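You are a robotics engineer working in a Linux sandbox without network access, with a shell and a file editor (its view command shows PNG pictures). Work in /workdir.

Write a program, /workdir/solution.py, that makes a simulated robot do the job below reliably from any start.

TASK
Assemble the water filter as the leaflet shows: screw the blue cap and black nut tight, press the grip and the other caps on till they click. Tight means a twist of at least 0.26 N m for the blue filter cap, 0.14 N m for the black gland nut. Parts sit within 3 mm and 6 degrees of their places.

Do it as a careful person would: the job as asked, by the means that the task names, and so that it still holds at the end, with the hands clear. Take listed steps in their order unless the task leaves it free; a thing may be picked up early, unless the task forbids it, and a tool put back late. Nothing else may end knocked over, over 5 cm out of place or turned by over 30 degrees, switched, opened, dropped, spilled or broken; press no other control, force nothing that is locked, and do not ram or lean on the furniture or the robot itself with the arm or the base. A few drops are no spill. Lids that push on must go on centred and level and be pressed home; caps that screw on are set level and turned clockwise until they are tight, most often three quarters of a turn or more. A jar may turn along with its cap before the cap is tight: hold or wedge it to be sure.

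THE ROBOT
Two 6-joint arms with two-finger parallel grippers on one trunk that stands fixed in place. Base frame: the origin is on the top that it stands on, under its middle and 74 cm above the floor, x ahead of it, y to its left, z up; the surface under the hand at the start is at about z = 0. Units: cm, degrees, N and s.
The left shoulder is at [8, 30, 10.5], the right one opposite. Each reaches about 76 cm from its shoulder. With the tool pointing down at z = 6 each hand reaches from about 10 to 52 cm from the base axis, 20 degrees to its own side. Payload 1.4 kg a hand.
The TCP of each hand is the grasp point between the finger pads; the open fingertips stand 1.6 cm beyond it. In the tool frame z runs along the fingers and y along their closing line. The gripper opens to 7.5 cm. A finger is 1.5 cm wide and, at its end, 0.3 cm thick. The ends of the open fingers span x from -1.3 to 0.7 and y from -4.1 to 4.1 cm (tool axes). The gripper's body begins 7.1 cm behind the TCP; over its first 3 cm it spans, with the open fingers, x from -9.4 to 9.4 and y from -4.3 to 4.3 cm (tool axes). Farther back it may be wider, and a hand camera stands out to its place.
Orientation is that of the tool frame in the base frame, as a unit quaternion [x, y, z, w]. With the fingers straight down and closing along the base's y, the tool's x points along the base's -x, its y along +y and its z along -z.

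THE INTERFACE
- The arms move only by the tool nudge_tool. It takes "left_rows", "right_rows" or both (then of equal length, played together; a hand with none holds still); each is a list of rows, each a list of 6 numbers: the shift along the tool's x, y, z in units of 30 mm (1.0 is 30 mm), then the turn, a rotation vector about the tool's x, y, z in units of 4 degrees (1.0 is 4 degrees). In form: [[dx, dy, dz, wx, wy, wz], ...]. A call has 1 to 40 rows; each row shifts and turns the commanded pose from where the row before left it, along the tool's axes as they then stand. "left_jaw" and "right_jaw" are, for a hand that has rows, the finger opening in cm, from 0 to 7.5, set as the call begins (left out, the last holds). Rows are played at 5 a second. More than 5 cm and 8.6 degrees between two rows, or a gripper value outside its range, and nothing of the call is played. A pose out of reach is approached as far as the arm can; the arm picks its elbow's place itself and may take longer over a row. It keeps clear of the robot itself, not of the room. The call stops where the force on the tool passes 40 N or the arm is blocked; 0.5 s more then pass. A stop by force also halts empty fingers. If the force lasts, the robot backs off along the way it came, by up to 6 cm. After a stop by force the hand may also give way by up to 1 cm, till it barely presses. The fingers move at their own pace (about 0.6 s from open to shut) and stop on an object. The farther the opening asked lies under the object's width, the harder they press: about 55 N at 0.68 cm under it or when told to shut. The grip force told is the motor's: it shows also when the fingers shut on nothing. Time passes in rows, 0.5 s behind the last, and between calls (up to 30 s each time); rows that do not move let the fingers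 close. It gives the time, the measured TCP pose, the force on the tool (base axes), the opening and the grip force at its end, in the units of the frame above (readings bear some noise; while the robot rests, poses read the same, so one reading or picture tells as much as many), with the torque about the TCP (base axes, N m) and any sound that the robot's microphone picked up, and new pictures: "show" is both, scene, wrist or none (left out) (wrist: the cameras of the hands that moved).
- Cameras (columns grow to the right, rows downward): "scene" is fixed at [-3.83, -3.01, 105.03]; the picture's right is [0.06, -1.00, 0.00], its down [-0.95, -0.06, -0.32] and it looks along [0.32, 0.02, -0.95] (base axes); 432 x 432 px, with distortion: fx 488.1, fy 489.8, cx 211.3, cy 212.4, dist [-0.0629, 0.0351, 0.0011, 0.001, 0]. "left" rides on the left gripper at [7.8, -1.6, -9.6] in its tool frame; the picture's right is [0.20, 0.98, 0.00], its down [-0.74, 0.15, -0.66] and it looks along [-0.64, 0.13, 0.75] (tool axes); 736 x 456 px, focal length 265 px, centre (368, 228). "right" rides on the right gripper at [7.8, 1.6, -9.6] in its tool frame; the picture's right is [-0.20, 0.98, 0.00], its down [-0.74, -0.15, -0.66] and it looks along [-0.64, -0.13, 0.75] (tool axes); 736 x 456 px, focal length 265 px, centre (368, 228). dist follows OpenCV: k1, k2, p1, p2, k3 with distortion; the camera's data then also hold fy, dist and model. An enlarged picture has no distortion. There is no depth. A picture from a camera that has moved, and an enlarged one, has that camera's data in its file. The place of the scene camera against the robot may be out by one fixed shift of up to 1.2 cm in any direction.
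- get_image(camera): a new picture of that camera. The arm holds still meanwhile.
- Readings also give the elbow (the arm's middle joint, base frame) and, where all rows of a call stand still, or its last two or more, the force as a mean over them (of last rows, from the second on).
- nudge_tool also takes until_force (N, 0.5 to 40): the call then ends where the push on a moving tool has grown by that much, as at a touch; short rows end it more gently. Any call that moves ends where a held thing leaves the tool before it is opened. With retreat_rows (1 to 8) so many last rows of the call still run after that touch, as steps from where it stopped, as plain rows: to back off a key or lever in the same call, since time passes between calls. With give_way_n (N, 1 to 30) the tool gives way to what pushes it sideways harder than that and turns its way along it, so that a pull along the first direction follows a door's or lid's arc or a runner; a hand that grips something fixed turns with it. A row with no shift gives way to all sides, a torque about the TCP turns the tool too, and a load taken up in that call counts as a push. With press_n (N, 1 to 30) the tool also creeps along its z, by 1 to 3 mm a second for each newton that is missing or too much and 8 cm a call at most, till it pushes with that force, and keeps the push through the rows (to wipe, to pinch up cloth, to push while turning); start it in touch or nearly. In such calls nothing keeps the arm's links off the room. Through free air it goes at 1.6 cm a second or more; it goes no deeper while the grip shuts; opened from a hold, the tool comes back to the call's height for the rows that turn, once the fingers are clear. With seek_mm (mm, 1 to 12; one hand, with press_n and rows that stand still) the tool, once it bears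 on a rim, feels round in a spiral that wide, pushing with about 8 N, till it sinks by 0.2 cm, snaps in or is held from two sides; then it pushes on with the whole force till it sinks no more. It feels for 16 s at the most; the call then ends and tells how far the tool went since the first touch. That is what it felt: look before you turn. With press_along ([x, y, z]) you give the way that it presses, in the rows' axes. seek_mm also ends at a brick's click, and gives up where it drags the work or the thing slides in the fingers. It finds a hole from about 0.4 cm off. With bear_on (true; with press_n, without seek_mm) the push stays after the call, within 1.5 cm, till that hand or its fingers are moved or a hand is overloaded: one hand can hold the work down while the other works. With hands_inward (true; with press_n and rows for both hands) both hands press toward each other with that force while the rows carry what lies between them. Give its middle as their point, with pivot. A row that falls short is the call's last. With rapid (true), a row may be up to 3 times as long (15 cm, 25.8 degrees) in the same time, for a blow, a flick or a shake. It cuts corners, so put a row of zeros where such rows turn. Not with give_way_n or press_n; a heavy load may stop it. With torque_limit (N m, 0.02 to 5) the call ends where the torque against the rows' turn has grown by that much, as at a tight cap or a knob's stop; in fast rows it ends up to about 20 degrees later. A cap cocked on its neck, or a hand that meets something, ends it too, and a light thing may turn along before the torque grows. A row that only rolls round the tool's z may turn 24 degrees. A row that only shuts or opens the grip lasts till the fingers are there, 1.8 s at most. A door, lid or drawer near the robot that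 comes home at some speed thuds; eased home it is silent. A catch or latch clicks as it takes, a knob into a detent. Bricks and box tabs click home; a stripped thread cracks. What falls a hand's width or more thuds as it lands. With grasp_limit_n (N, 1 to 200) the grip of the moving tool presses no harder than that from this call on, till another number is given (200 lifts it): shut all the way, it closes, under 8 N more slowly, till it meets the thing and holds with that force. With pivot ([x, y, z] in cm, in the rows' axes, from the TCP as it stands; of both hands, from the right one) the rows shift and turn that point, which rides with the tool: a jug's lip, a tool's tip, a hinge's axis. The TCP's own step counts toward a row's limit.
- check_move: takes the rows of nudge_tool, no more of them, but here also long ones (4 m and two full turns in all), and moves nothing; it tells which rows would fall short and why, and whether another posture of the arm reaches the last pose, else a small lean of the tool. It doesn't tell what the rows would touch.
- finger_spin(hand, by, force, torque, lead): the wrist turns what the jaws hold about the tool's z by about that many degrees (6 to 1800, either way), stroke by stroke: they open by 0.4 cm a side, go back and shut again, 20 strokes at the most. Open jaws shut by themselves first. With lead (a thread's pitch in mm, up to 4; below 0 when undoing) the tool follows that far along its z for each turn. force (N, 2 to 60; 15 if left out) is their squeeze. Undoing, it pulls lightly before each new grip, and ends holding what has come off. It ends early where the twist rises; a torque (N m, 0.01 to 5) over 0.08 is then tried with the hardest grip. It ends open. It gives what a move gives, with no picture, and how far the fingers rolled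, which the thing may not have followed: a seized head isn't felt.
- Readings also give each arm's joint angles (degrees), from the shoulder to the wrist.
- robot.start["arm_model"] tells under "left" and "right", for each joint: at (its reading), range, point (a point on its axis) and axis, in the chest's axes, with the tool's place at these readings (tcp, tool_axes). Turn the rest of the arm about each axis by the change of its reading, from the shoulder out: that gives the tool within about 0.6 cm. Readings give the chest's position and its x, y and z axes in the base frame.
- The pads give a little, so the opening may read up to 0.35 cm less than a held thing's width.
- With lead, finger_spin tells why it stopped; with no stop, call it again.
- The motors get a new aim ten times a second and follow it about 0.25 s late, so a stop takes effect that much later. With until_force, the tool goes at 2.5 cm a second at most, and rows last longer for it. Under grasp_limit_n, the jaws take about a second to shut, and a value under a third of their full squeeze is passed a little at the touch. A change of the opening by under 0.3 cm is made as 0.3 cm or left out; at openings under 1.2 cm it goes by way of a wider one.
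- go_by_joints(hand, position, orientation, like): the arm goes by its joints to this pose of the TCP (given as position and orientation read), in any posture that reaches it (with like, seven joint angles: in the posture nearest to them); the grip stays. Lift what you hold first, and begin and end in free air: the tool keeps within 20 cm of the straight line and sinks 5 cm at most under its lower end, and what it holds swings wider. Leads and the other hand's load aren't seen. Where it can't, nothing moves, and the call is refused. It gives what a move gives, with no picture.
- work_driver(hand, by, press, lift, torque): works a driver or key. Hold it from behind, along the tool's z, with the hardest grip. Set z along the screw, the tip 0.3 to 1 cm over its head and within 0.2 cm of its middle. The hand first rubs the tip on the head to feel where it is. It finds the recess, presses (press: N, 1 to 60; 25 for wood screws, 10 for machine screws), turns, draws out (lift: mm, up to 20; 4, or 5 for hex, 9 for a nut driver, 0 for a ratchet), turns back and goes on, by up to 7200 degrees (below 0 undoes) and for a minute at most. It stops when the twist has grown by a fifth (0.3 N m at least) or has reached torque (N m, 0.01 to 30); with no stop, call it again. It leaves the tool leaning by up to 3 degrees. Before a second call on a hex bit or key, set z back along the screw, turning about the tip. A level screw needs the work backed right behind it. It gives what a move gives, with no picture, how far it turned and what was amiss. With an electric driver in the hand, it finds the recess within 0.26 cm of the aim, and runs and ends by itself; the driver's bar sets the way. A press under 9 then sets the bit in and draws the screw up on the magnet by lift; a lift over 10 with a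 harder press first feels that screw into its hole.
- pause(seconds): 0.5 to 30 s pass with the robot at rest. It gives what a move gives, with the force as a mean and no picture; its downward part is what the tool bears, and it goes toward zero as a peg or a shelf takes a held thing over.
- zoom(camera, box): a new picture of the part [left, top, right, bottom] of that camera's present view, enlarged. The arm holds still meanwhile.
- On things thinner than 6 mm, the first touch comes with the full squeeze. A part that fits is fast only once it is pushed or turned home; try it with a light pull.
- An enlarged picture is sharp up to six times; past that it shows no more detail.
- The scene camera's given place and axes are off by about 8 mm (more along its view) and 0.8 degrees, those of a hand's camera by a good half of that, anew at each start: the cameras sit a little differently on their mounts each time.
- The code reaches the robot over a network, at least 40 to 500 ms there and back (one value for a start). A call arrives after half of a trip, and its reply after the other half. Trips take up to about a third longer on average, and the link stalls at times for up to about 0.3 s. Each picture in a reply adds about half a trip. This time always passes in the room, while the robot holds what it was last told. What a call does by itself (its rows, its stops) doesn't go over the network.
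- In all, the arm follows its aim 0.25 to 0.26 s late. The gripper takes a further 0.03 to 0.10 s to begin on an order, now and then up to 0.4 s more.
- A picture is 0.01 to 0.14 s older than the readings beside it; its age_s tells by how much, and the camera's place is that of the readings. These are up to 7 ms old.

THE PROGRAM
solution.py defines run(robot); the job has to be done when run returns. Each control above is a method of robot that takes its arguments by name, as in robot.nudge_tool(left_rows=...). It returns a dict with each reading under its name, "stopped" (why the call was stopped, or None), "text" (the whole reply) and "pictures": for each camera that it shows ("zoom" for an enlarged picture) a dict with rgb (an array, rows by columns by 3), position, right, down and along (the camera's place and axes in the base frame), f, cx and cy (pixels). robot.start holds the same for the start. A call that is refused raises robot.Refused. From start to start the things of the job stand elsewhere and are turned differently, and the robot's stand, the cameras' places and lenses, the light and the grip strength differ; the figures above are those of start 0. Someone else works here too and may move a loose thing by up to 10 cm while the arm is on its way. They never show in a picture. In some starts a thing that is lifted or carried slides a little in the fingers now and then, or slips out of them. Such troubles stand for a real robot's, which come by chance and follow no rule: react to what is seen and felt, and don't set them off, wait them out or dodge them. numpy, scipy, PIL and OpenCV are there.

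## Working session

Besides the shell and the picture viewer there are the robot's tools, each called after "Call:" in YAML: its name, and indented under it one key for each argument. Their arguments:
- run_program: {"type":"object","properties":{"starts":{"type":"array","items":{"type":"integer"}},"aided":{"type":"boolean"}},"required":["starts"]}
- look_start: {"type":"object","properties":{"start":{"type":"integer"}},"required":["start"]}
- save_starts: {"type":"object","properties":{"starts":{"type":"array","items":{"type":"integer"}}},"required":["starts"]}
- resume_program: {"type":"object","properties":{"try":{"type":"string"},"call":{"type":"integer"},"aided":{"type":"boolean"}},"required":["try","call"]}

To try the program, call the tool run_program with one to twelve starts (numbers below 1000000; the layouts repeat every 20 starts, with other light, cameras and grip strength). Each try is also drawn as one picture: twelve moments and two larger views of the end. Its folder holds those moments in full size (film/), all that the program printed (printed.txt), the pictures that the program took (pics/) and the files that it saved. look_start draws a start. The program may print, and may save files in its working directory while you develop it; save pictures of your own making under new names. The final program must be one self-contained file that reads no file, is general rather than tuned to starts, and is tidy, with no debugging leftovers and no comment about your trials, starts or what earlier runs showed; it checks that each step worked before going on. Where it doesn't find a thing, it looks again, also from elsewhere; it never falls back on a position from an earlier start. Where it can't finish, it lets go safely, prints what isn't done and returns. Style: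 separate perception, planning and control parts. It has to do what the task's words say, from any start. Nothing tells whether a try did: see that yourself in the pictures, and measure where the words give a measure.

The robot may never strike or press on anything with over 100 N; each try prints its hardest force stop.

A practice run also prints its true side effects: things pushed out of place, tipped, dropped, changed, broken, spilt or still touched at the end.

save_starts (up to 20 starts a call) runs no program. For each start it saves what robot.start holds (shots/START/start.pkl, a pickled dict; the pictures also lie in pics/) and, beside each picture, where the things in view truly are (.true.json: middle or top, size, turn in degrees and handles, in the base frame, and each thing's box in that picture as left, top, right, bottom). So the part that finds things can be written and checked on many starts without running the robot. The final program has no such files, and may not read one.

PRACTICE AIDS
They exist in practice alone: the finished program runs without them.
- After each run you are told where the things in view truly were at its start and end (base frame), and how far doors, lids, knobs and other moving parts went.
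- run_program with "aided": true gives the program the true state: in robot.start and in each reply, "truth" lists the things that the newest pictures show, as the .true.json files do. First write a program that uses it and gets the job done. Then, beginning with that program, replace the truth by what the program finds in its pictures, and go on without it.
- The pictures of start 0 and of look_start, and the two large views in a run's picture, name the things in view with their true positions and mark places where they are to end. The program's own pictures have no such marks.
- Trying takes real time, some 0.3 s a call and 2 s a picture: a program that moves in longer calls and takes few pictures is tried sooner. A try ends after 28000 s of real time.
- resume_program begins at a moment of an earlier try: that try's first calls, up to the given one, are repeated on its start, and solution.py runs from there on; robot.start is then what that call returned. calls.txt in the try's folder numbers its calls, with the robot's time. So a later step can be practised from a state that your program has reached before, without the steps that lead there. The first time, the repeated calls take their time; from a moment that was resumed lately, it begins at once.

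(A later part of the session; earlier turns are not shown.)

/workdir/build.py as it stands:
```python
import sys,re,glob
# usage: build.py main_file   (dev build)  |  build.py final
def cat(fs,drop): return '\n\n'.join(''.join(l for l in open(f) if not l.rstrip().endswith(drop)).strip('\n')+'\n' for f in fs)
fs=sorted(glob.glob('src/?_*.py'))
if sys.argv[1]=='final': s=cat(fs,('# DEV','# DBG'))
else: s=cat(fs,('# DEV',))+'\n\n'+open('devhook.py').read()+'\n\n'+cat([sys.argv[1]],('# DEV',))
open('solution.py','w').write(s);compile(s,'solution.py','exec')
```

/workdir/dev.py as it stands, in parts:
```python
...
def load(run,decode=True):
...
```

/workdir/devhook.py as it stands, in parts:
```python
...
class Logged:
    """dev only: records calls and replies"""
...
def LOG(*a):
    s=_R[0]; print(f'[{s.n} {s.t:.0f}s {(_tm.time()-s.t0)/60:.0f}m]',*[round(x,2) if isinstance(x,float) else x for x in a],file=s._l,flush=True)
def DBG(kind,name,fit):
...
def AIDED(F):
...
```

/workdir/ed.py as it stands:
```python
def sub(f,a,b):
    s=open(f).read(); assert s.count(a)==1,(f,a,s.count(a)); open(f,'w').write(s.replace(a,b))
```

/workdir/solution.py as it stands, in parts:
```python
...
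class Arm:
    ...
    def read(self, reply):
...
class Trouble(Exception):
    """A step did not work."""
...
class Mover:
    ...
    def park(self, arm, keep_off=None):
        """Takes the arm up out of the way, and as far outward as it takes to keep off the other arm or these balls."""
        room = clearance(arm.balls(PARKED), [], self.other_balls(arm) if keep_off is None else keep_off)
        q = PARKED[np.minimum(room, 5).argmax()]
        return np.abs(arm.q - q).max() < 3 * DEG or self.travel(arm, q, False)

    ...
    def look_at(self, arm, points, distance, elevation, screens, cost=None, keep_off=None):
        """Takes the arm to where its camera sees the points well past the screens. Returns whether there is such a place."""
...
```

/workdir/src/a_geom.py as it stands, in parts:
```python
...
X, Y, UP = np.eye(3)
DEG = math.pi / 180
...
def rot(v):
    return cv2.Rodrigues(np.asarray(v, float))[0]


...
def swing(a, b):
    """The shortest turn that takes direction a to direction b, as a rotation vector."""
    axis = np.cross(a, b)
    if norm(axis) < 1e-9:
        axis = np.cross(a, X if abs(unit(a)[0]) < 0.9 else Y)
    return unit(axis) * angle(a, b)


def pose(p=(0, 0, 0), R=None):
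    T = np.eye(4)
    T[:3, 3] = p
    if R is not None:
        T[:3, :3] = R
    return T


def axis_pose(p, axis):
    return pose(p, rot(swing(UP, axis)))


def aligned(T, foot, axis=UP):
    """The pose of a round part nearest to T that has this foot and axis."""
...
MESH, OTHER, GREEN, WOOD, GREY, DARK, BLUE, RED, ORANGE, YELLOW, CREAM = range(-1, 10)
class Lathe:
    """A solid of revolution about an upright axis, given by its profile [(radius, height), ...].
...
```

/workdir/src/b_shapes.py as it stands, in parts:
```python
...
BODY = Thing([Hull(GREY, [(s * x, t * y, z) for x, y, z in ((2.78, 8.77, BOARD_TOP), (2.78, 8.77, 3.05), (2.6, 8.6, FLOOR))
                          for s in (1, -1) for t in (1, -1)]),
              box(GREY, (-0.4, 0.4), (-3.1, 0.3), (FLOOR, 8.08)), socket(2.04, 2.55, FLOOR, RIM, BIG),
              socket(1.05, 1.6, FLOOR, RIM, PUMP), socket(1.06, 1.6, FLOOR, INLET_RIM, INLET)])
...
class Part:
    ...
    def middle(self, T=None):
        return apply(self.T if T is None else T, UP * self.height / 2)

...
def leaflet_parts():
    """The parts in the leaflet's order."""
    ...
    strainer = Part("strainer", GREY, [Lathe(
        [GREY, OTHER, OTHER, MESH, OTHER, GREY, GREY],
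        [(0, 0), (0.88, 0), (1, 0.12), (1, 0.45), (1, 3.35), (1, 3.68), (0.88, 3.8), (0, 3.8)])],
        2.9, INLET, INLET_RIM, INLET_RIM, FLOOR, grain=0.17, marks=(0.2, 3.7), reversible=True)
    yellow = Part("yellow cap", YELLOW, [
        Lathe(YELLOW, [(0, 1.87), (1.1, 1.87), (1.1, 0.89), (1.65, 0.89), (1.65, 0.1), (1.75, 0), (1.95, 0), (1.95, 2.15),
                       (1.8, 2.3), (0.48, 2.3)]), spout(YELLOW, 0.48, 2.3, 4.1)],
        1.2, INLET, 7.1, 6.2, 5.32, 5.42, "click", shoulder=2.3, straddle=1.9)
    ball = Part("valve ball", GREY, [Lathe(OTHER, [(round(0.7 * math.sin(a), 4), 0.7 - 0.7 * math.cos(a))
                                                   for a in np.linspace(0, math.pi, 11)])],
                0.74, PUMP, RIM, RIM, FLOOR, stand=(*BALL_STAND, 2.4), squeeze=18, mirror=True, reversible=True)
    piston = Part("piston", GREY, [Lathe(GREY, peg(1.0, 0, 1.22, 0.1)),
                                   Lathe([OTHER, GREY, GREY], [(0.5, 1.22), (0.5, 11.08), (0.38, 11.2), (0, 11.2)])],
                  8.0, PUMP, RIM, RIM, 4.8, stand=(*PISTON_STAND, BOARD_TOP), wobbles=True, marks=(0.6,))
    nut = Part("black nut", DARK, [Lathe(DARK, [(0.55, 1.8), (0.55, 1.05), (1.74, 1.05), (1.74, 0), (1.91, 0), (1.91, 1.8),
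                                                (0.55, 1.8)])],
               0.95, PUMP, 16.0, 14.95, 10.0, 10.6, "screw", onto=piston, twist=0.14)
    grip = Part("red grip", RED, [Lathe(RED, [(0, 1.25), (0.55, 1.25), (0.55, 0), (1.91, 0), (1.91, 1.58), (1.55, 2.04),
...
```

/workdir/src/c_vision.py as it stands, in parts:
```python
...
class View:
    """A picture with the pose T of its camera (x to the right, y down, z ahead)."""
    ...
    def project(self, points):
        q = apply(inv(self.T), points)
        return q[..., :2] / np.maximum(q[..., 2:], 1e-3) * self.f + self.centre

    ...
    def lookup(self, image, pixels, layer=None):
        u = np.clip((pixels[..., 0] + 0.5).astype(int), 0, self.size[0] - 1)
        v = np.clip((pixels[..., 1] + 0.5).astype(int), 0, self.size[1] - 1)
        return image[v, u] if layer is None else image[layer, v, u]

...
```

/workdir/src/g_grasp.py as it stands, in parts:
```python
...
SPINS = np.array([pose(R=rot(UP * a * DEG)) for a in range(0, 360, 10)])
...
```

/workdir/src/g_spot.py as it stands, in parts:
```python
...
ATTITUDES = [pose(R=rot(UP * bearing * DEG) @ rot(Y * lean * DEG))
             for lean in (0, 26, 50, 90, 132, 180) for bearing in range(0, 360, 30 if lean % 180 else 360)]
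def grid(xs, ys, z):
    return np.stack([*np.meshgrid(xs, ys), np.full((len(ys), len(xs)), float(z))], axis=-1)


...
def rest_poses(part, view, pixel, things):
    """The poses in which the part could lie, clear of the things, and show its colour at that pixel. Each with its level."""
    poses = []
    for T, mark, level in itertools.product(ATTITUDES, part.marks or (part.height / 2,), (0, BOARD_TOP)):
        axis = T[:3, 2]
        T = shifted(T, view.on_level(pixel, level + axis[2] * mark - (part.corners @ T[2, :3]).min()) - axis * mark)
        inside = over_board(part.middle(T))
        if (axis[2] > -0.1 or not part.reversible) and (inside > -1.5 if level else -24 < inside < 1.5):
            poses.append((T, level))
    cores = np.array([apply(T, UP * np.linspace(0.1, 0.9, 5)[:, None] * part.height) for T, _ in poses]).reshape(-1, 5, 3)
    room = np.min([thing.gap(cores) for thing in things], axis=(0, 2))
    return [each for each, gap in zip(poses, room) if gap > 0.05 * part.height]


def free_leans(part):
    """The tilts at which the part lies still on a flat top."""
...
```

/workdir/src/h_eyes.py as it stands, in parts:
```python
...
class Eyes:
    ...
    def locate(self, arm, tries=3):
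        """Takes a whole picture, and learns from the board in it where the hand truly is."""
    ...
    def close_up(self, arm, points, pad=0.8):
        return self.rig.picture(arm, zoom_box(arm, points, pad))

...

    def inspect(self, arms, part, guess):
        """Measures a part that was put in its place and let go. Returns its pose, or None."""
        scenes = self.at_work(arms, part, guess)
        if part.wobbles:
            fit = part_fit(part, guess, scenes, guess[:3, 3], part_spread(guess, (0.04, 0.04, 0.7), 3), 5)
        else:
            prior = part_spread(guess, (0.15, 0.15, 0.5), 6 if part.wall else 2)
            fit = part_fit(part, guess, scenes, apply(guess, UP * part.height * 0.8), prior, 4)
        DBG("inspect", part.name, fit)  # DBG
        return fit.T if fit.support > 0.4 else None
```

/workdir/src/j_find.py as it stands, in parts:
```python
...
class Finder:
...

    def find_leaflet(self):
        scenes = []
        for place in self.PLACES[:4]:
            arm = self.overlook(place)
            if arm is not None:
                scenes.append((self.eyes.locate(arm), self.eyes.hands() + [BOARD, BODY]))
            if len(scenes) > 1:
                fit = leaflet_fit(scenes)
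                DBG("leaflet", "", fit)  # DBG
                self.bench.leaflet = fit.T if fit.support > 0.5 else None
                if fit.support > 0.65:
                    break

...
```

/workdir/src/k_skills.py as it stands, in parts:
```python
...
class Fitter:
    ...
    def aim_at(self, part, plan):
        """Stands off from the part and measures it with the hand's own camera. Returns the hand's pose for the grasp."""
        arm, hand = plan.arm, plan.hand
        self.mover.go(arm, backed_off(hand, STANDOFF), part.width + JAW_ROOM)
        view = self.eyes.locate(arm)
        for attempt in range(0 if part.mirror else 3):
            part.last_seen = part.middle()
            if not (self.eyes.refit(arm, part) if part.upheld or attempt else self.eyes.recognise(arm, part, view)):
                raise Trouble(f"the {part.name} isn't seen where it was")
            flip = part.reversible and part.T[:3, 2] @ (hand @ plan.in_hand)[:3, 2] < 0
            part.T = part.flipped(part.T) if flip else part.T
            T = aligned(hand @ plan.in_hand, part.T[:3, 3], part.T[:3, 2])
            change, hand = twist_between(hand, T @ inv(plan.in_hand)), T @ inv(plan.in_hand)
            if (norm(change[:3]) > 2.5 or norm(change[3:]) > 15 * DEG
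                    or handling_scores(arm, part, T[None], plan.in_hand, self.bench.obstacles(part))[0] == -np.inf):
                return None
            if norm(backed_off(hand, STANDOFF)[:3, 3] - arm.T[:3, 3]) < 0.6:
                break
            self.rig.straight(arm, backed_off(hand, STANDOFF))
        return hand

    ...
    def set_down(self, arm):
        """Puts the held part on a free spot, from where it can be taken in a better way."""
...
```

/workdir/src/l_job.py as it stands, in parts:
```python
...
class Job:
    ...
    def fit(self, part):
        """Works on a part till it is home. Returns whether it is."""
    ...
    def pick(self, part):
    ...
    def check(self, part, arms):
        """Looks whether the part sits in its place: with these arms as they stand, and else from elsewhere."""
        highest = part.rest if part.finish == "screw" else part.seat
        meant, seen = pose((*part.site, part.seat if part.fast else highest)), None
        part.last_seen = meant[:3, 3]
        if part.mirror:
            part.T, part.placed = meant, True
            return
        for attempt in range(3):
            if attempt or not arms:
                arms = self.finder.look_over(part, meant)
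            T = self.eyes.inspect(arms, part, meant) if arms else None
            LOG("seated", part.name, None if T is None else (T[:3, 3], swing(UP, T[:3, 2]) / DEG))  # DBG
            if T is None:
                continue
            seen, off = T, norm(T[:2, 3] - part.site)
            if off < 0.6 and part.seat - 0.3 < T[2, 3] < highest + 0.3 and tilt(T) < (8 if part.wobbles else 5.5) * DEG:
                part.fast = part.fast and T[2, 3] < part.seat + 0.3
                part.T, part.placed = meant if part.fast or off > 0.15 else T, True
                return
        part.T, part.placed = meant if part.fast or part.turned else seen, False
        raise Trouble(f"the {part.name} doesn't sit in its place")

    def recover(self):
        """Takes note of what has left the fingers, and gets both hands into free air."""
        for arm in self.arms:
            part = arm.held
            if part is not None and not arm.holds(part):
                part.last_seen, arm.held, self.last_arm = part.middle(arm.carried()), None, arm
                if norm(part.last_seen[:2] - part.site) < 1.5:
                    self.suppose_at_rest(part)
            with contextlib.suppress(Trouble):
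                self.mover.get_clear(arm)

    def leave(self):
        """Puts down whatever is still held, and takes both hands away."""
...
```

```bash
cd /workdir && grep -h "peep\|no view" runs/027_*/dbg.txt; cat > t28.py <<'EOF'
import pickle,glob,cv2,numpy as np
from src.l_job import *
rows=[]
for d in sorted(glob.glob('runs/027_*')):
    row=[]
    for tag in('empty','ball'):
        try: _,side,rgb,f,c,T,g=pickle.load(open(f'{d}/peep_{tag}.pkl','rb'))
        except Exception: row.append(np.zeros((240,240,3),np.uint8)); continue
        v=View({'rgb':rgb,'f':f,'cx':c[0]+.5,'cy':c[1]+.5},T,g)
        P=grid(np.linspace(-2,2,240),np.linspace(-2,2,240)+1.8,4.1)
        px=v.project(P).astype(np.float32)
        im=cv2.remap(rgb[:,:,::-1].copy(),px,None,cv2.INTER_CUBIC)
        im=(255*(im/255.)**.7).astype(np.uint8)
        cv2.putText(im,d[-3:]+tag,(3,15),0,.5,(0,0,255),1)
        row.append(im)
    rows.append(np.vstack(row))
cv2.imwrite('peep.png',np.vstack([np.hstack(rows[:4]),np.hstack(rows[4:])]))
EOF
python t28.py
```

```text
[16 19s 0m] peep empty left [-0.99  2.9  32.67]
[32 48s 1m] peep ball left [-1.27  2.3  27.06]
[16 20s 1m] peep empty left [-0.59  3.03 33.08]
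[31 52s 1m] peep ball left [-1.19  2.3  26.98]
[16 21s 1m] peep empty left [-0.42  3.29 33.09]
[34 55s 1m] peep ball left [-1.2   2.51 26.87]
[16 19s 0m] peep empty left [-0.86  3.26 32.77]
[32 49s 1m] peep ball left [-0.16  1.74 26.75]
[16 18s 1m] peep empty left [-0.76  2.92 25.32]
[34 53s 1m] peep ball left [-1.52  3.2  30.58]
[16 24s 1m] peep empty left [ 0.02  2.8  27.84]
[33 62s 1m] peep ball left [-1.06  3.16 30.23]
[16 18s 0m] peep empty left [-0.17  2.56 27.56]
[34 52s 1m] peep ball left [-1.41  2.96 30.26]
[16 20s 1m] peep empty left [-0.41  2.7  27.17]
[33 53s 1m] peep ball left [-0.56  1.42 26.61]
```

View /workdir/peep.png

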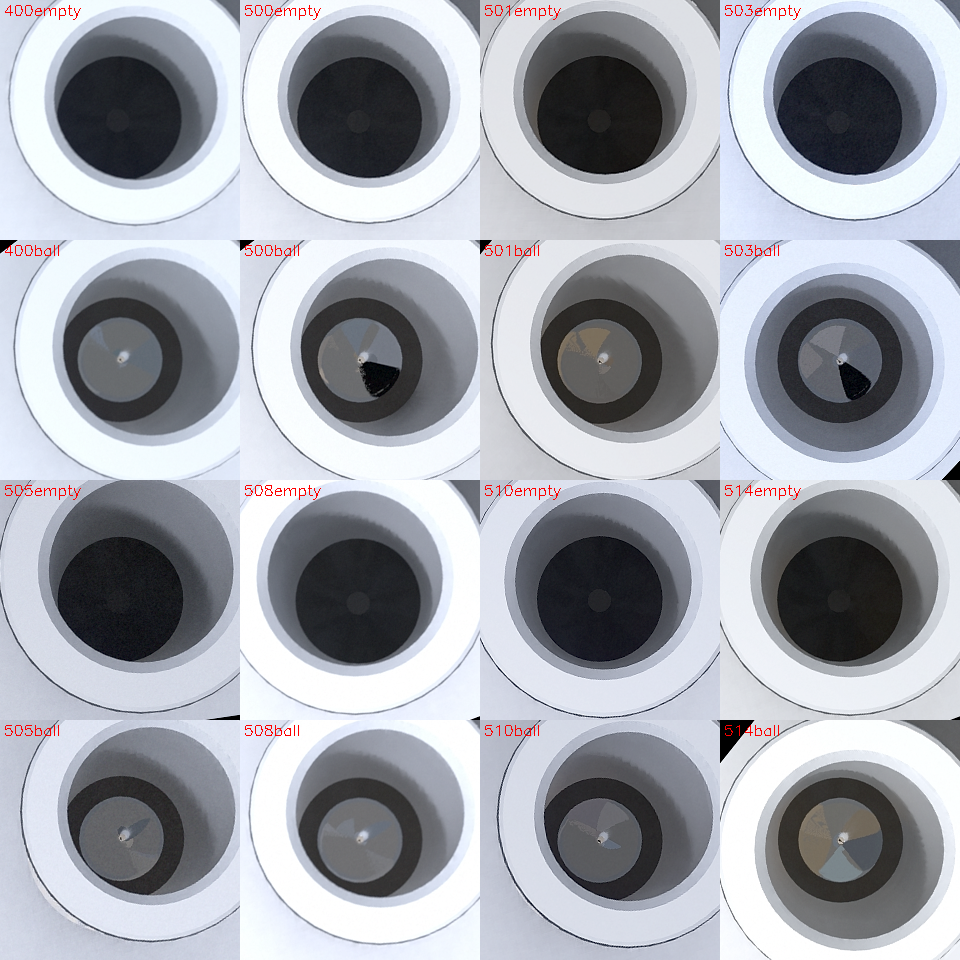

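```bash
cd /workdir && cat > t29.py <<'EOF'
import pickle,glob,cv2,numpy as np
from src.l_job import *
for d in sorted(glob.glob('runs/027_*')):
    out=[]
    for tag in('empty','ball'):
        _,side,rgb,f,c,T,g=pickle.load(open(f'{d}/peep_{tag}.pkl','rb'))
        v=View({'rgb':rgb,'f':f,'cx':c[0]+.5,'cy':c[1]+.5},T,g)
        for off in (0,.15):
            centre=np.array([off,1.8,4.0])
            a,b=(v.lookup(cv2.blur(v.rgb,(5,5)),v.project(centre+r*SPINS[:,:3,0])).mean(1) for r in(.4,.87))
            out.append((tag,round(np.median(a)),round(np.percentile(b,30)),round((np.median(a)+5)/(np.percentile(b,30)+5),2)))
    print(d[-3:],out)
EOF
python t29.py
```

```text
400 [('empty', 14, 14, np.float64(1.0)), ('empty', 14, 14, np.float64(1.02)), ('ball', 75, 24, np.float64(2.78)), ('ball', 74, 24, np.float64(2.77))]
500 [('empty', 14, 14, np.float64(1.04)), ('empty', 14, 14, np.float64(1.01)), ('ball', 75, 24, np.float64(2.74)), ('ball', 75, 24, np.float64(2.8))]
501 [('empty', 9, 9, np.float64(1.0)), ('empty', 9, 8, np.float64(1.05)), ('ball', 64, 19, np.float64(2.9)), ('ball', 64, 19, np.float64(2.89))]
503 [('empty', 14, 13, np.float64(1.03)), ('empty', 13, 13, np.float64(1.04)), ('ball', 67, 21, np.float64(2.81)), ('ball', 66, 20, np.float64(2.82))]
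505 [('empty', 9, 8, np.float64(1.06)), ('empty', 9, 8, np.float64(1.1)), ('ball', 68, 21, np.float64(2.77)), ('ball', 68, 20, np.float64(2.87))]
508 [('empty', 15, 15, np.float64(1.01)), ('empty', 15, 14, np.float64(1.04)), ('ball', 80, 26, np.float64(2.71)), ('ball', 80, 26, np.float64(2.7))]
510 [('empty', 10, 10, np.float64(1.02)), ('empty', 10, 10, np.float64(1.0)), ('ball', 60, 18, np.float64(2.81)), ('ball', 60, 18, np.float64(2.85))]
514 [('empty', 10, 9, np.float64(1.06)), ('empty', 10, 9, np.float64(1.07)), ('ball', 74, 23, np.float64(2.82)), ('ball', 73, 22, np.float64(2.87))]
```

```bash
cd /workdir && grep -H "TROUBLE" runs/02[0-5]_*/dbg.txt | sed 's/runs\///; s/\/dbg.txt//' | awk '{$2="";$3="";print}' | cut -c1-120; ls runs | sed 's/_.*//' | uniq -c | tail -12; grep -h "side effects" -r runs/*/printed.txt | head
```

```text
023_start200:[531   TROUBLE the red grip won't line up
023_start201:[134   TROUBLE the blue cap isn't seen where it was
023_start203:[154   TROUBLE the gasket doesn't sit in its place
023_start203:[164   TROUBLE the gasket doesn't sit in its place
023_start203:[164   TROUBLE no hand can take the gasket as it seems to lie
023_start203:[229   TROUBLE the gasket isn't seen anywhere on the table
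023_start203:[229   TROUBLE no hand can take the gasket as it seems to lie
023_start203:[293   TROUBLE the gasket isn't seen anywhere on the table
023_start205:[457   TROUBLE the red grip isn't seen where it was
023_start206:[136   TROUBLE the gasket doesn't sit in its place
023_start206:[231   TROUBLE no hand can take the orange cap as it seems to lie
023_start206:[235   TROUBLE no hand can take the orange cap as it seems to lie
023_start206:[237   TROUBLE no hand can take the orange cap as it seems to lie
023_start206:[239   TROUBLE no hand can take the orange cap as it seems to lie
023_start206:[241   TROUBLE no hand can take the orange cap as it seems to lie
023_start207:[250   TROUBLE the orange cap isn't seen where it was
023_start207:[537   TROUBLE the red grip isn't seen where it was
023_start210:[133   TROUBLE the left arm was held up on its way: stopped in row 21 (left hand): the force on the tool pa
023_start210:[137   TROUBLE the left arm was held up on its way: None
023_start210:[139   TROUBLE the left arm finds no way
023_start210:[141   TROUBLE the left arm was held up on its way: None
023_start210:[142   TROUBLE the left arm was held up on its way: stopped in row 29 (left hand): the force on the tool pa
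023_start210:[147   TROUBLE the left arm was held up on its way: None
023_start210:[148   TROUBLE the left arm was held up on its way: None
023_start210:[149   TROUBLE the left arm was held up on its way: None
023_start210:[151   TROUBLE the left arm was held up on its way: None
023_start210:[153   TROUBLE the left arm was held up on its way: None
023_start210:[154   TROUBLE the right arm was held up on its way: None
023_start210:[155   TROUBLE the right arm was held up on its way: None
023_start210:[156   TROUBLE the right arm was held up on its way: None
023_start210:[157   TROUBLE the right arm was held up on its way: None
023_start210:[158   TROUBLE the right arm was held up on its way: None
023_start210:[159   TROUBLE the right arm was held up on its way: None
023_start210:[160   TROUBLE the right arm was held up on its way: None
023_start211:[448   TROUBLE the black nut doesn't sit in its place
023_start211:[456   TROUBLE the black nut isn't seen where it was
023_start211:[467   TROUBLE the black nut isn't seen where it was
023_start211:[474   TROUBLE the black nut isn't seen where it was
023_start211:[483   TROUBLE the black nut isn't seen where it was
023_start215:[410   TROUBLE the black nut isn't seen where it was
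023_start215:[419   TROUBLE the black nut isn't seen where it was
023_start215:[427   TROUBLE the black nut isn't seen where it was
023_start215:[435   TROUBLE the black nut isn't seen where it was
023_start215:[444   TROUBLE the black nut isn't seen where it was
023_start216:[487   TROUBLE the right arm was held up on its way: None
023_start216:[494   TROUBLE the right arm was held up on its way: None
023_start216:[509   TROUBLE the fingers missed the red grip
023_start216:[510   TROUBLE the right arm was held up on its way: None
023_start216:[511   TROUBLE the right arm was held up on its way: None
023_start216:[512   TROUBLE the right arm was held up on its way: None
023_start216:[513   TROUBLE the right arm was held up on its way: None
023_start216:[514   TROUBLE the right arm was held up on its way: None
023_start216:[515   TROUBLE the right arm was held up on its way: None
023_start216:[516   TROUBLE the right arm was held up on its way: None
023_start216:[517   TROUBLE the right arm was held up on its way: None
023_start216:[518   TROUBLE the right arm was held up on its way: None
023_start216:[519   TROUBLE the right arm was held up on its way: None
023_start216:[520   TROUBLE the right arm was held up on its way: None
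023_start216:[521   TROUBLE the right arm was held up on its way: None
023_start216:[522   TROUBLE the right arm was held up on its way: None
023_start216:[523   TROUBLE the right arm was held up on its way: None
023_start217:[144   TROUBLE the gasket doesn't sit in its place
023_start217:[153   TROUBLE the gasket doesn't sit in its place
023_start61:[151   TROUBLE the gasket doesn't sit in its place
024_start304:[135   TROUBLE the blue cap isn't seen where it was
024_start304:[403   TROUBLE the piston doesn't sit in its place
024_start306:[286   TROUBLE no hand can press on the orange cap
024_start306:[287   TROUBLE no hand can press on the orange cap
024_start306:[287   TROUBLE no hand can press on the orange cap
024_start306:[287   TROUBLE no hand can press on the orange cap
024_start309:[131   TROUBLE the gasket doesn't sit in its place
024_start309:[140   TROUBLE the gasket doesn't sit in its place
024_start310:[222   TROUBLE the orange cap isn't seen where it was
024_start310:[307   TROUBLE the orange cap won't go in
024_start310:[350   TROUBLE the orange cap won't go in
024_start311:[133   TROUBLE the gasket doesn't sit in its place
024_start311:[142   TROUBLE the gasket doesn't sit in its place
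024_start313:[135   TROUBLE the gasket doesn't sit in its place
024_start313:[145   TROUBLE the gasket doesn't sit in its place
024_start319:[131   TROUBLE the gasket doesn't sit in its place
024_start319:[140   TROUBLE the gasket doesn't sit in its place
025_start400:[148   TROUBLE the gasket doesn't sit in its place
025_start400:[158   TROUBLE the gasket doesn't sit in its place
025_start401:[149   TROUBLE the gasket doesn't sit in its place
025_start401:[158   TROUBLE the gasket doesn't sit in its place
025_start401:[177   TROUBLE the blue cap isn't seen where it was
025_start403:[162   TROUBLE the gasket doesn't sit in its place
025_start403:[173   TROUBLE the gasket doesn't sit in its place
025_start403:[288   TROUBLE the orange cap isn't seen where it was
025_start406:[140   TROUBLE the gasket doesn't sit in its place
025_start406:[149   TROUBLE the gasket doesn't sit in its place
025_start407:[423   TROUBLE the black nut isn't seen where it was
025_start410:[132   TROUBLE the gasket doesn't sit in its place
025_start410:[143   TROUBLE the gasket doesn't sit in its place
025_start416:[139   TROUBLE the gasket doesn't sit in its place
025_start416:[148   TROUBLE the gasket doesn't sit in its place
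025_start417:[144   TROUBLE the gasket doesn't sit in its place
025_start417:[154   TROUBLE the gasket doesn't sit in its place
025_start426:[245   TROUBLE the orange cap isn't seen where it was
025_start435:[127   TROUBLE the gasket doesn't sit in its place
025_start435:[137   TROUBLE the gasket doesn't sit in its place
025_start435:[339   TROUBLE the yellow cap isn't seen where it was
      1 015
      1 016
      4 017
      4 018
      4 019
      3 021
     12 022
     12 023
     12 024
     12 025
      8 026
      8 027
```

```bash
cd /workdir && cat ed.py && cat > e1.py <<'EOF'
from ed import sub
sub('src/a_geom.py','''def axis_pose(p, axis):
    return pose(p, rot(swing(UP, axis)))


''','')
s=open('devhook.py').read()
if 'def axis_pose' not in s: open('devhook.py','w').write(s+'def axis_pose(p, axis): return pose(p, rot(swing(UP, axis)))\n')
sub('src/h_eyes.py','''    def inspect(self, arms, part, guess):''','''    def shows_ball(self, arm, centre):
        """Whether a view down the barrel shows the ball, as a light disc on its dark seat."""
        view = self.close_up(arm, [centre], 2.5)
        light = cv2.blur(view.rgb, (5, 5)).mean(2) + 5
        disc, seat = (view.lookup(light, view.project(centre + r * SPINS[:, :3, 0])) for r in (0.4, 0.87))
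        LOG("ball", np.median(disc) / np.percentile(seat, 30))  # DBG
        return np.median(disc) > 1.6 * np.percentile(seat, 30)

    def inspect(self, arms, part, guess):''')
sub('src/j_find.py','''    def find_leaflet(self):''','''    def look_down(self, point):
        """Brings a camera straight over a point deep in the pump body. Returns a list of the arm that has it."""
        for arm in self.arms:
            if self.mover.look_at(arm, point + 0.6 * SPINS[::9, :3, 0], (19, 36), (86.5, 90), [BODY]):
                self.eyes.locate(arm)
                return [arm]
        return []

    def find_leaflet(self):''')
sub('src/l_job.py','''        if part.mirror:
            part.T, part.placed = meant, True
            return
''','')
sub('src/l_job.py','''        """Looks whether the part sits in its place: with these arms as they stand, and else from elsewhere."""
''','''        """Looks whether the part sits in its place: with these arms as they stand, and else from elsewhere."""
        if part.mirror:
            self.check_ball(part)
            return
''')
sub('src/l_job.py','''    def recover(self):''','''    def check_ball(self, part):
        """Looks down the barrel for the ball. If no camera gets there, the height at which the piston rests will tell."""
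        meant = pose((*part.site, part.seat))
        centre = part.last_seen = part.middle(meant)
        part.T, part.placed = meant, False
        part.placed = all(self.eyes.shows_ball(arm, centre) for arm in self.finder.look_down(centre))
        if not part.placed:
            part.T = None
            raise Trouble(f"the {part.name} isn't seen in its seat")

    def recover(self):''')
sub('src/b_shapes.py','''[Lathe(OTHER, [(round(0.7 * math.sin(a), 4), 0.7 - 0.7 * math.cos(a))
                                                   for a''','''[Lathe(GREY, [(round(0.7 * math.sin(a), 4), 0.7 - 0.7 * math.cos(a))
                                                  for a''')
sub('src/k_skills.py','''range(0 if part.mirror else 3)''','''range(0 if part.mirror and part.upheld else 1 if part.mirror else 3)''')
EOF
python e1.py
cat > m6.py <<'EOF'
def run(robot):
    F=Job(Logged(robot)); Logged.most=260; AIDED(F); P={p.name:p for p in F.bench.parts}; ball=P['valve ball']
    F.pick(ball); arm=F.last_arm
    F.fitter.set_down(arm); LOG('ball at',ball.middle()); ball.last_seen=ball.middle(); ball.T=None
    F.mover.park(arm)
    LOG('fit',F.fit(ball)); F.leave(); LOG('END')
EOF
python build.py m6.py && python chk.py solution.py | grep -v " top$" | head -20
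```

```text
def sub(f,a,b):
    s=open(f).read(); assert s.count(a)==1,(f,a,s.count(a)); open(f,'w').write(s.replace(a,b))
unused RESTORE
unused KEEP
```

Call:
run_program:
  starts: [500,501,505,514]

```text
start 500: the program crashed; ended at 58 s after 36 calls; force stops 0; side effects: none; picture: runs/028_start500/film.png
truly, at the start (base frame, cm): cream ceramic cartridge middle [49.4, -0.1, 4.6], turned -33.0 degrees; black carbon core middle [42.8, -32.0, 6.4], turned -90.0 degrees; red gasket middle [30.8, -23.0, 2.6], turned -90.0 degrees; mesh strainer middle [22.3, 26.1, 1.9], turned 99.0 degrees; steel valve ball middle [29.8, 10.0, 3.1], turned -90.0 degrees; pump piston middle [42.8, 11.0, 7.1], turned -90.0 degrees; blue filter cap middle [22.6, -22.1, 3.1], turned -160.0 degrees; orange dust cap middle [52.7, -30.5, 1.0], turned 100.0 degrees; yellow inlet cap middle [40.1, 34.0, 3.6], turned -39.0 degrees; black gland nut middle [50.8, 31.3, 0.9], turned -83.0 degrees; red palm grip middle [48.6, 20.2, 2.0], turned -18.0 degrees; filter pump body middle [33.8, -6.0, 6.3], turned -90.0 degrees; water filter board middle [36.8, -6.0, 1.8], turned -90.0 degrees; water filter leaflet middle [63.6, -6.2, 13.3], turned -89.0 degrees
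truly, at the end (base frame, cm): cream ceramic cartridge middle [49.4, -0.1, 4.6], turned -33.0 degrees; black carbon core middle [42.8, -32.0, 6.4], turned -90.0 degrees; red gasket middle [30.8, -23.0, 2.6], turned -90.0 degrees; mesh strainer middle [22.3, 26.1, 1.9], turned 99.0 degrees; steel valve ball middle [36.8, 28.3, 2.2], turned 0.0 degrees; pump piston middle [42.8, 11.0, 7.1], turned -90.0 degrees; blue filter cap middle [22.6, -22.1, 3.1], turned -160.0 degrees; orange dust cap middle [52.7, -30.5, 1.0], turned 100.0 degrees; yellow inlet cap middle [40.1, 34.0, 3.6], turned -39.0 degrees; black gland nut middle [50.8, 31.3, 0.9], turned -83.0 degrees; red palm grip middle [48.6, 20.2, 2.0], turned -18.0 degrees; filter pump body middle [33.8, -6.0, 6.3], turned -90.0 degrees; water filter board middle [36.8, -6.0, 1.8], turned -90.0 degrees; water filter leaflet middle [63.6, -6.2, 13.3], turned -89.0 degrees
valve ball: zero-size array to reduction operation minimum which has no identity
valve ball: zero-size array to reduction operation minimum which has no identity
valve ball: zero-size array to reduction operation minimum which has no identity
bugs

start 501: the program crashed; ended at 60 s after 35 calls; force stops 0; side effects: none; picture: runs/028_start501/film.png
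truly, at the start (base frame, cm): cream ceramic cartridge middle [38.4, -14.5, 6.1], turned -30.0 degrees; black carbon core middle [42.8, -27.0, 6.4], turned -90.0 degrees; red gasket middle [30.8, -18.0, 2.6], turned -90.0 degrees; mesh strainer middle [23.0, 13.2, 1.9], turned 7.0 degrees; steel valve ball middle [29.8, 15.0, 3.1], turned -90.0 degrees; pump piston middle [42.8, 16.0, 7.1], turned -90.0 degrees; blue filter cap middle [20.8, -18.7, 3.1], turned 159.0 degrees; orange dust cap middle [46.8, -32.9, 2.5], turned 134.0 degrees; yellow inlet cap middle [28.6, 35.2, 3.6], turned 121.0 degrees; black gland nut middle [27.0, 27.8, 2.4], turned 47.0 degrees; red palm grip middle [46.2, 23.9, 2.7], turned -68.0 degrees; filter pump body middle [33.8, -1.0, 6.3], turned -90.0 degrees; water filter leaflet middle [60.6, -7.3, 13.3], turned -87.0 degrees; water filter board middle [36.8, -1.0, 1.8], turned -90.0 degrees; green hiking shorts middle [22.9, -69.3, 3.3], its own corners (two of the hem, then the upper outer ends) [[18.1, -68.3, 0.1], [18.7, -80.0, 0.1], [29.6, -81.4, 0.5], [32.2, -66.5, 0.3]], the middle of its top edge [25.0, -76.9, 0.1], 19% lying open
truly, at the end (base frame, cm): cream ceramic cartridge middle [38.4, -14.5, 6.1], turned -30.0 degrees; black carbon core middle [42.8, -27.0, 6.4], turned -90.0 degrees; red gasket middle [30.8, -18.0, 2.6], turned -90.0 degrees; steel valve ball middle [42.3, 9.1, 2.2], turned 140.0 degrees; pump piston middle [42.8, 16.0, 7.1], turned -90.0 degrees; blue filter cap middle [20.8, -18.7, 3.1], turned 159.0 degrees; orange dust cap middle [46.8, -32.9, 2.5], turned 134.0 degrees; yellow inlet cap middle [28.6, 35.2, 3.6], turned 121.0 degrees; black gland nut middle [27.0, 27.8, 2.4], turned 47.0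 degrees; red palm grip middle [46.2, 23.9, 2.7], turned -68.0 degrees; filter pump body middle [33.8, -1.0, 6.3], turned -90.0 degrees; water filter board middle [36.8, -1.0, 1.8], turned -90.0 degrees; water filter leaflet middle [60.6, -7.3, 13.3], turned -87.0 degrees
valve ball: zero-size array to reduction operation minimum which has no identity
valve ball: zero-size array to reduction operation minimum which has no identity
valve ball: zero-size array to reduction operation minimum which has no identity
bugs

start 505: the program crashed; ended at 56 s after 38 calls; force stops 0; side effects: none; picture: runs/028_start505/film.png
truly, at the start (base frame, cm): cream ceramic cartridge middle [46.4, -7.2, 6.1], turned 119.0 degrees; black carbon core middle [42.8, -42.0, 6.4], turned -90.0 degrees; red gasket middle [30.8, -33.0, 2.6], turned -90.0 degrees; mesh strainer middle [29.7, -3.4, 3.4], turned -162.0 degrees; steel valve ball middle [29.8, 0.0, 3.1], turned -90.0 degrees; pump piston middle [42.8, 1.0, 7.1], turned -90.0 degrees; blue filter cap middle [22.4, -22.2, 3.1], turned 30.0 degrees; orange dust cap middle [32.2, -57.2, 2.5], turned -136.0 degrees; yellow inlet cap middle [22.7, 1.7, 2.1], turned -17.0 degrees; black gland nut middle [46.4, 24.6, 2.4], turned -7.0 degrees; red palm grip middle [52.4, 10.4, 1.2], turned 160.0 degrees; filter pump body middle [33.8, -16.0, 6.3], turned -90.0 degrees; water filter board middle [36.8, -16.0, 1.8], turned -90.0 degrees; water filter leaflet middle [63.9, -15.8, 13.3], turned -93.0 degrees
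truly, at the end (base frame, cm): cream ceramic cartridge middle [46.4, -7.2, 6.1], turned 119.0 degrees; black carbon core middle [42.8, -42.0, 6.4], turned -90.0 degrees; red gasket middle [30.8, -33.0, 2.6], turned -90.0 degrees; mesh strainer middle [29.7, -3.4, 3.4], turned -162.0 degrees; steel valve ball middle [31.2, -38.1, 2.2], turned -100.0 degrees; pump piston middle [42.8, 1.0, 7.1], turned -90.0 degrees; blue filter cap middle [22.4, -22.2, 3.1], turned 30.0 degrees; orange dust cap middle [32.2, -57.2, 2.5], turned -135.0 degrees; yellow inlet cap middle [22.7, 1.7, 2.1], turned -17.0 degrees; black gland nut middle [46.4, 24.6, 2.4], turned -7.0 degrees; red palm grip middle [52.4, 10.4, 1.2], turned 160.0 degrees; filter pump body middle [33.8, -16.0, 6.3], turned -90.0 degrees; water filter board middle [36.8, -16.0, 1.8], turned -90.0 degrees
valve ball: zero-size array to reduction operation minimum which has no identity
valve ball: zero-size array to reduction operation minimum which has no identity
valve ball: zero-size array to reduction operation minimum which has no identity
bugs

start 514: the program crashed; ended at 57 s after 37 calls; force stops 0; side effects: none; picture: runs/028_start514/film.png
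truly, at the start (base frame, cm): cream ceramic cartridge middle [36.1, -4.6, 6.1], turned -52.0 degrees; black carbon core middle [37.8, -32.0, 6.4], turned -90.0 degrees; red gasket middle [25.8, -23.0, 2.6], turned -90.0 degrees; mesh strainer middle [17.1, 18.4, 1.9], turned -4.0 degrees; steel valve ball middle [24.8, 10.0, 3.1], turned -90.0 degrees; pump piston middle [37.8, 11.0, 7.1], turned -90.0 degrees; blue filter cap middle [24.5, -34.0, 4.6], turned -34.0 degrees; orange dust cap middle [41.9, -36.3, 2.5], turned 123.0 degrees; yellow inlet cap middle [38.0, 26.1, 3.6], turned -110.0 degrees; black gland nut middle [26.6, 15.2, 2.4], turned -134.0 degrees; red palm grip middle [33.9, 35.5, 2.7], turned -3.0 degrees; filter pump body middle [28.8, -6.0, 6.3], turned -90.0 degrees; water filter board middle [31.8, -6.0, 1.8], turned -90.0 degrees; water filter leaflet middle [57.4, -1.6, 13.3], turned -82.0 degrees
truly, at the end (base frame, cm): cream ceramic cartridge middle [36.1, -4.6, 6.1], turned -51.0 degrees; black carbon core middle [37.8, -32.0, 6.4], turned -90.0 degrees; red gasket middle [25.8, -23.0, 2.6], turned -90.0 degrees; mesh strainer middle [17.1, 18.4, 1.9], turned -4.0 degrees; steel valve ball middle [26.3, 27.8, 2.2], turned 170.0 degrees; pump piston middle [37.8, 11.0, 7.1], turned -90.0 degrees; blue filter cap middle [24.5, -34.0, 4.6], turned -34.0 degrees; orange dust cap middle [41.9, -36.3, 2.5], turned 123.0 degrees; yellow inlet cap middle [38.0, 26.1, 3.6], turned -110.0 degrees; black gland nut middle [26.6, 15.2, 2.4], turned -134.0 degrees; red palm grip middle [33.9, 35.5, 2.7], turned -3.0 degrees; filter pump body middle [28.8, -6.0, 6.3], turned -90.0 degrees; water filter board middle [31.8, -6.0, 1.8], turned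 -90.0 degrees; water filter leaflet middle [57.4, -1.6, 13.3], turned -82.0 degrees
valve ball: zero-size array to reduction operation minimum which has no identity
valve ball: zero-size array to reduction operation minimum which has no identity
valve ball: zero-size array to reduction operation minimum which has no identity
bugs
```

```bash
cd /workdir && grep -A14 BUG runs/028_start500/dbg.txt | tail -12; grep -h "ball at" runs/028_*/dbg.txt; python - <<'EOF'
from ed import sub
sub('src/g_spot.py','''    poses = []
    for T, mark, level in itertools.product(ATTITUDES, part.marks''','''    poses, attitudes = [], ATTITUDES[:1] if part.mirror else ATTITUDES
    for T, mark, level in itertools.product(attitudes, part.marks''')
from src.l_job import *
for p in leaflet_parts(): print(p.name, np.round(np.unique(free_leans(p).round(2))/DEG))
EOF
python build.py m6.py
```

```text
    ~~~~~~~~~~~~^^^^^^
  File "solution.py", line 2323, in advance
    self.find(part)
    ~~~~~~~~~^^^^^^
  File "solution.py", line 2335, in find
    self.finder.search([part], [self.last_arm], part.last_seen)
    ~~~~~~~~~~~~~~~~~~^^^^^^^^^^^^^^^^^^^^^^^^^^^^^^^^^^^^^^^^^
  File "solution.py", line 1980, in search
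    self.scan(arm, missing())
    ~~~~~~~~~^^^^^^^^^^^^^^^^
  File "solution.py", line 1967, in scan
    part.T, part.upheld = self.eyes.examine(arm, part, view, pixel, 0.78), False
[27 46s 1m] ball at [ 3.  34.   2.2]
[28 49s 1m] ball at [ 8.5 10.   2.2]
[29 46s 1m] ball at [ -2.5 -22.    2.2]
[28 46s 1m] ball at [-2.5 34.   2.2]
cartridge [  0.  90. 180.]
carbon core [  0.  90. 180.]
gasket [  0.  90. 180.]
blue cap [  0.  90. 139.]
orange cap [  0.  90. 180.]
strainer [  0.  90. 180.]
yellow cap [  0.  90. 129.]
valve ball []
piston [  0.  90.  93. 180.]
black nut [  0.  90. 180.]
red grip [ 0. 90.]
```

Call:
run_program:
  starts: [500,501,505,514]

```text
start 500: the program ran to its end; ended at 245 s after 171 calls; force stops 0; side effects: none; picture: runs/029_start500/film.png
truly, at the start (base frame, cm): cream ceramic cartridge middle [49.4, -0.1, 4.6], turned -33.0 degrees; black carbon core middle [42.8, -32.0, 6.4], turned -90.0 degrees; red gasket middle [30.8, -23.0, 2.6], turned -90.0 degrees; mesh strainer middle [22.3, 26.1, 1.9], turned 99.0 degrees; steel valve ball middle [29.8, 10.0, 3.1], turned -90.0 degrees; pump piston middle [42.8, 11.0, 7.1], turned -90.0 degrees; blue filter cap middle [22.6, -22.1, 3.1], turned -160.0 degrees; orange dust cap middle [52.7, -30.5, 1.0], turned 100.0 degrees; yellow inlet cap middle [40.1, 34.0, 3.6], turned -39.0 degrees; black gland nut middle [50.8, 31.3, 0.9], turned -83.0 degrees; red palm grip middle [48.6, 20.2, 2.0], turned -18.0 degrees; filter pump body middle [33.8, -6.0, 6.3], turned -90.0 degrees; water filter board middle [36.8, -6.0, 1.8], turned -90.0 degrees; water filter leaflet middle [63.6, -6.2, 13.3], turned -89.0 degrees
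truly, at the end (base frame, cm): cream ceramic cartridge middle [49.4, -0.1, 4.6], turned -33.0 degrees; black carbon core middle [42.8, -32.0, 6.4], turned -90.0 degrees; red gasket middle [30.8, -23.0, 2.6], turned -90.0 degrees; mesh strainer middle [22.3, 26.1, 1.9], turned 99.0 degrees; steel valve ball middle [36.7, 19.8, 2.2], turned 160.0 degrees; pump piston middle [42.8, 11.0, 7.1], turned -90.0 degrees; blue filter cap middle [22.6, -22.1, 3.1], turned -160.0 degrees; orange dust cap middle [52.7, -30.5, 1.0], turned 100.0 degrees; yellow inlet cap middle [40.1, 34.0, 3.6], turned -39.0 degrees; black gland nut middle [50.8, 31.3, 0.9], turned -83.0 degrees; red palm grip middle [48.6, 20.2, 2.0], turned -18.0 degrees; filter pump body middle [33.8, -6.0, 6.3], turned -90.0 degrees; water filter board middle [36.8, -6.0, 1.8], turned -90.0 degrees; water filter leaflet middle [63.6, -6.2, 13.3], turned -89.0 degrees
valve ball: the valve ball isn't seen where it was
valve ball: the valve ball isn't seen where it was
valve ball: the valve ball isn't seen where it was
valve ball: the valve ball isn't seen where it was

start 501: the program ran to its end; ended at 241 s after 159 calls; force stops 0; side effects: none; picture: runs/029_start501/film.png
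truly, at the start (base frame, cm): cream ceramic cartridge middle [38.4, -14.5, 6.1], turned -30.0 degrees; black carbon core middle [42.8, -27.0, 6.4], turned -90.0 degrees; red gasket middle [30.8, -18.0, 2.6], turned -90.0 degrees; mesh strainer middle [23.0, 13.2, 1.9], turned 7.0 degrees; steel valve ball middle [29.8, 15.0, 3.1], turned -90.0 degrees; pump piston middle [42.8, 16.0, 7.1], turned -90.0 degrees; blue filter cap middle [20.8, -18.7, 3.1], turned 159.0 degrees; orange dust cap middle [46.8, -32.9, 2.5], turned 134.0 degrees; yellow inlet cap middle [28.6, 35.2, 3.6], turned 121.0 degrees; black gland nut middle [27.0, 27.8, 2.4], turned 47.0 degrees; red palm grip middle [46.2, 23.9, 2.7], turned -68.0 degrees; filter pump body middle [33.8, -1.0, 6.3], turned -90.0 degrees; water filter leaflet middle [60.6, -7.3, 13.3], turned -87.0 degrees; water filter board middle [36.8, -1.0, 1.8], turned -90.0 degrees; green hiking shorts middle [22.9, -69.3, 3.3], its own corners (two of the hem, then the upper outer ends) [[18.1, -68.3, 0.1], [18.7, -80.0, 0.1], [29.6, -81.4, 0.5], [32.2, -66.5, 0.3]], the middle of its top edge [25.0, -76.9, 0.1], 19% lying open
truly, at the end (base frame, cm): cream ceramic cartridge middle [38.4, -14.5, 6.1], turned -30.0 degrees; black carbon core middle [42.8, -27.0, 6.4], turned -90.0 degrees; red gasket middle [30.8, -18.0, 2.6], turned -90.0 degrees; mesh strainer middle [23.0, 13.2, 1.9], turned 7.0 degrees; steel valve ball middle [33.8, 0.8, 4.1], turned -67.0 degrees; pump piston middle [42.8, 16.0, 7.1], turned -90.0 degrees; blue filter cap middle [20.8, -18.7, 3.1], turned 159.0 degrees; orange dust cap middle [46.8, -32.9, 2.5], turned 134.0 degrees; yellow inlet cap middle [28.6, 35.2, 3.6], turned 121.0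 degrees; black gland nut middle [27.0, 27.8, 2.4], turned 47.0 degrees; red palm grip middle [46.2, 23.9, 2.7], turned -68.0 degrees; filter pump body middle [33.8, -1.0, 6.3], turned -90.0 degrees; water filter board middle [36.8, -1.0, 1.8], turned -90.0 degrees; water filter leaflet middle [60.6, -7.3, 13.3], turned -87.0 degrees
valve ball: the valve ball isn't seen where it was
valve ball: the valve ball isn't seen where it was
valve ball: the valve ball isn't seen where it was

start 505: the program ran to its end; ended at 295 s after 200 calls; force stops 0; side effects: none; picture: runs/029_start505/film.png
truly, at the start (base frame, cm): cream ceramic cartridge middle [46.4, -7.2, 6.1], turned 119.0 degrees; black carbon core middle [42.8, -42.0, 6.4], turned -90.0 degrees; red gasket middle [30.8, -33.0, 2.6], turned -90.0 degrees; mesh strainer middle [29.7, -3.4, 3.4], turned -162.0 degrees; steel valve ball middle [29.8, 0.0, 3.1], turned -90.0 degrees; pump piston middle [42.8, 1.0, 7.1], turned -90.0 degrees; blue filter cap middle [22.4, -22.2, 3.1], turned 30.0 degrees; orange dust cap middle [32.2, -57.2, 2.5], turned -136.0 degrees; yellow inlet cap middle [22.7, 1.7, 2.1], turned -17.0 degrees; black gland nut middle [46.4, 24.6, 2.4], turned -7.0 degrees; red palm grip middle [52.4, 10.4, 1.2], turned 160.0 degrees; filter pump body middle [33.8, -16.0, 6.3], turned -90.0 degrees; water filter board middle [36.8, -16.0, 1.8], turned -90.0 degrees; water filter leaflet middle [63.9, -15.8, 13.3], turned -93.0 degrees
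truly, at the end (base frame, cm): cream ceramic cartridge middle [46.4, -7.2, 6.1], turned 119.0 degrees; black carbon core middle [42.8, -42.0, 6.4], turned -90.0 degrees; red gasket middle [30.8, -33.0, 2.6], turned -90.0 degrees; mesh strainer middle [29.7, -3.4, 3.4], turned -162.0 degrees; steel valve ball middle [31.3, -42.1, 2.2], turned 180.0 degrees; pump piston middle [42.8, 1.0, 7.1], turned -90.0 degrees; blue filter cap middle [22.4, -22.2, 3.1], turned 30.0 degrees; orange dust cap middle [32.2, -57.2, 2.5], turned -135.0 degrees; yellow inlet cap middle [22.7, 1.7, 2.1], turned -17.0 degrees; black gland nut middle [46.4, 24.6, 2.4], turned -7.0 degrees; red palm grip middle [52.4, 10.4, 1.2], turned 160.0 degrees; filter pump body middle [33.8, -16.0, 6.3], turned -90.0 degrees; water filter board middle [36.8, -16.0, 1.8], turned -90.0 degrees; water filter leaflet middle [63.9, -15.8, 13.3], turned -93.0 degrees
truly, parts that move: door lever turns from 0 (shut) to 40 (open) degrees: -0 at the start, -0 to -0 on the way, -0 at the end
valve ball: the valve ball isn't seen anywhere on the table
valve ball: the valve ball isn't seen in its seat
valve ball: the valve ball isn't seen where it was

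start 514: the program ran to its end; ended at 237 s after 163 calls; force stops 0; side effects: none; picture: runs/029_start514/film.png
truly, at the start (base frame, cm): cream ceramic cartridge middle [36.1, -4.6, 6.1], turned -52.0 degrees; black carbon core middle [37.8, -32.0, 6.4], turned -90.0 degrees; red gasket middle [25.8, -23.0, 2.6], turned -90.0 degrees; mesh strainer middle [17.1, 18.4, 1.9], turned -4.0 degrees; steel valve ball middle [24.8, 10.0, 3.1], turned -90.0 degrees; pump piston middle [37.8, 11.0, 7.1], turned -90.0 degrees; blue filter cap middle [24.5, -34.0, 4.6], turned -34.0 degrees; orange dust cap middle [41.9, -36.3, 2.5], turned 123.0 degrees; yellow inlet cap middle [38.0, 26.1, 3.6], turned -110.0 degrees; black gland nut middle [26.6, 15.2, 2.4], turned -134.0 degrees; red palm grip middle [33.9, 35.5, 2.7], turned -3.0 degrees; filter pump body middle [28.8, -6.0, 6.3], turned -90.0 degrees; water filter board middle [31.8, -6.0, 1.8], turned -90.0 degrees; water filter leaflet middle [57.4, -1.6, 13.3], turned -82.0 degrees
truly, at the end (base frame, cm): cream ceramic cartridge middle [36.1, -4.6, 6.1], turned -52.0 degrees; black carbon core middle [37.8, -32.0, 6.4], turned -90.0 degrees; red gasket middle [25.8, -23.0, 2.6], turned -90.0 degrees; mesh strainer middle [17.1, 18.4, 1.9], turned -4.0 degrees; steel valve ball middle [26.3, 27.9, 2.2], turned 170.0 degrees; pump piston middle [37.8, 11.0, 7.1], turned -90.0 degrees; blue filter cap middle [24.5, -34.0, 4.6], turned -34.0 degrees; orange dust cap middle [41.9, -36.3, 2.5], turned 123.0 degrees; yellow inlet cap middle [38.0, 26.1, 3.6], turned -110.0 degrees; black gland nut middle [26.6, 15.2, 2.4], turned -134.0 degrees; red palm grip middle [33.9, 35.5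, 2.7], turned -3.0 degrees; filter pump body middle [28.8, -6.0, 6.3], turned -90.0 degrees; water filter board middle [31.8, -6.0, 1.8], turned -90.0 degrees; water filter leaflet middle [57.4, -1.6, 13.3], turned -82.0 degrees
truly, parts that move: door lever turns from 0 (shut) to 40 (open) degrees: -0 at the start, -0 to -0 on the way, -0 at the end
valve ball: the valve ball isn't seen where it was
valve ball: the valve ball isn't seen where it was
valve ball: the valve ball isn't seen where it was
valve ball: the valve ball isn't seen where it was
```

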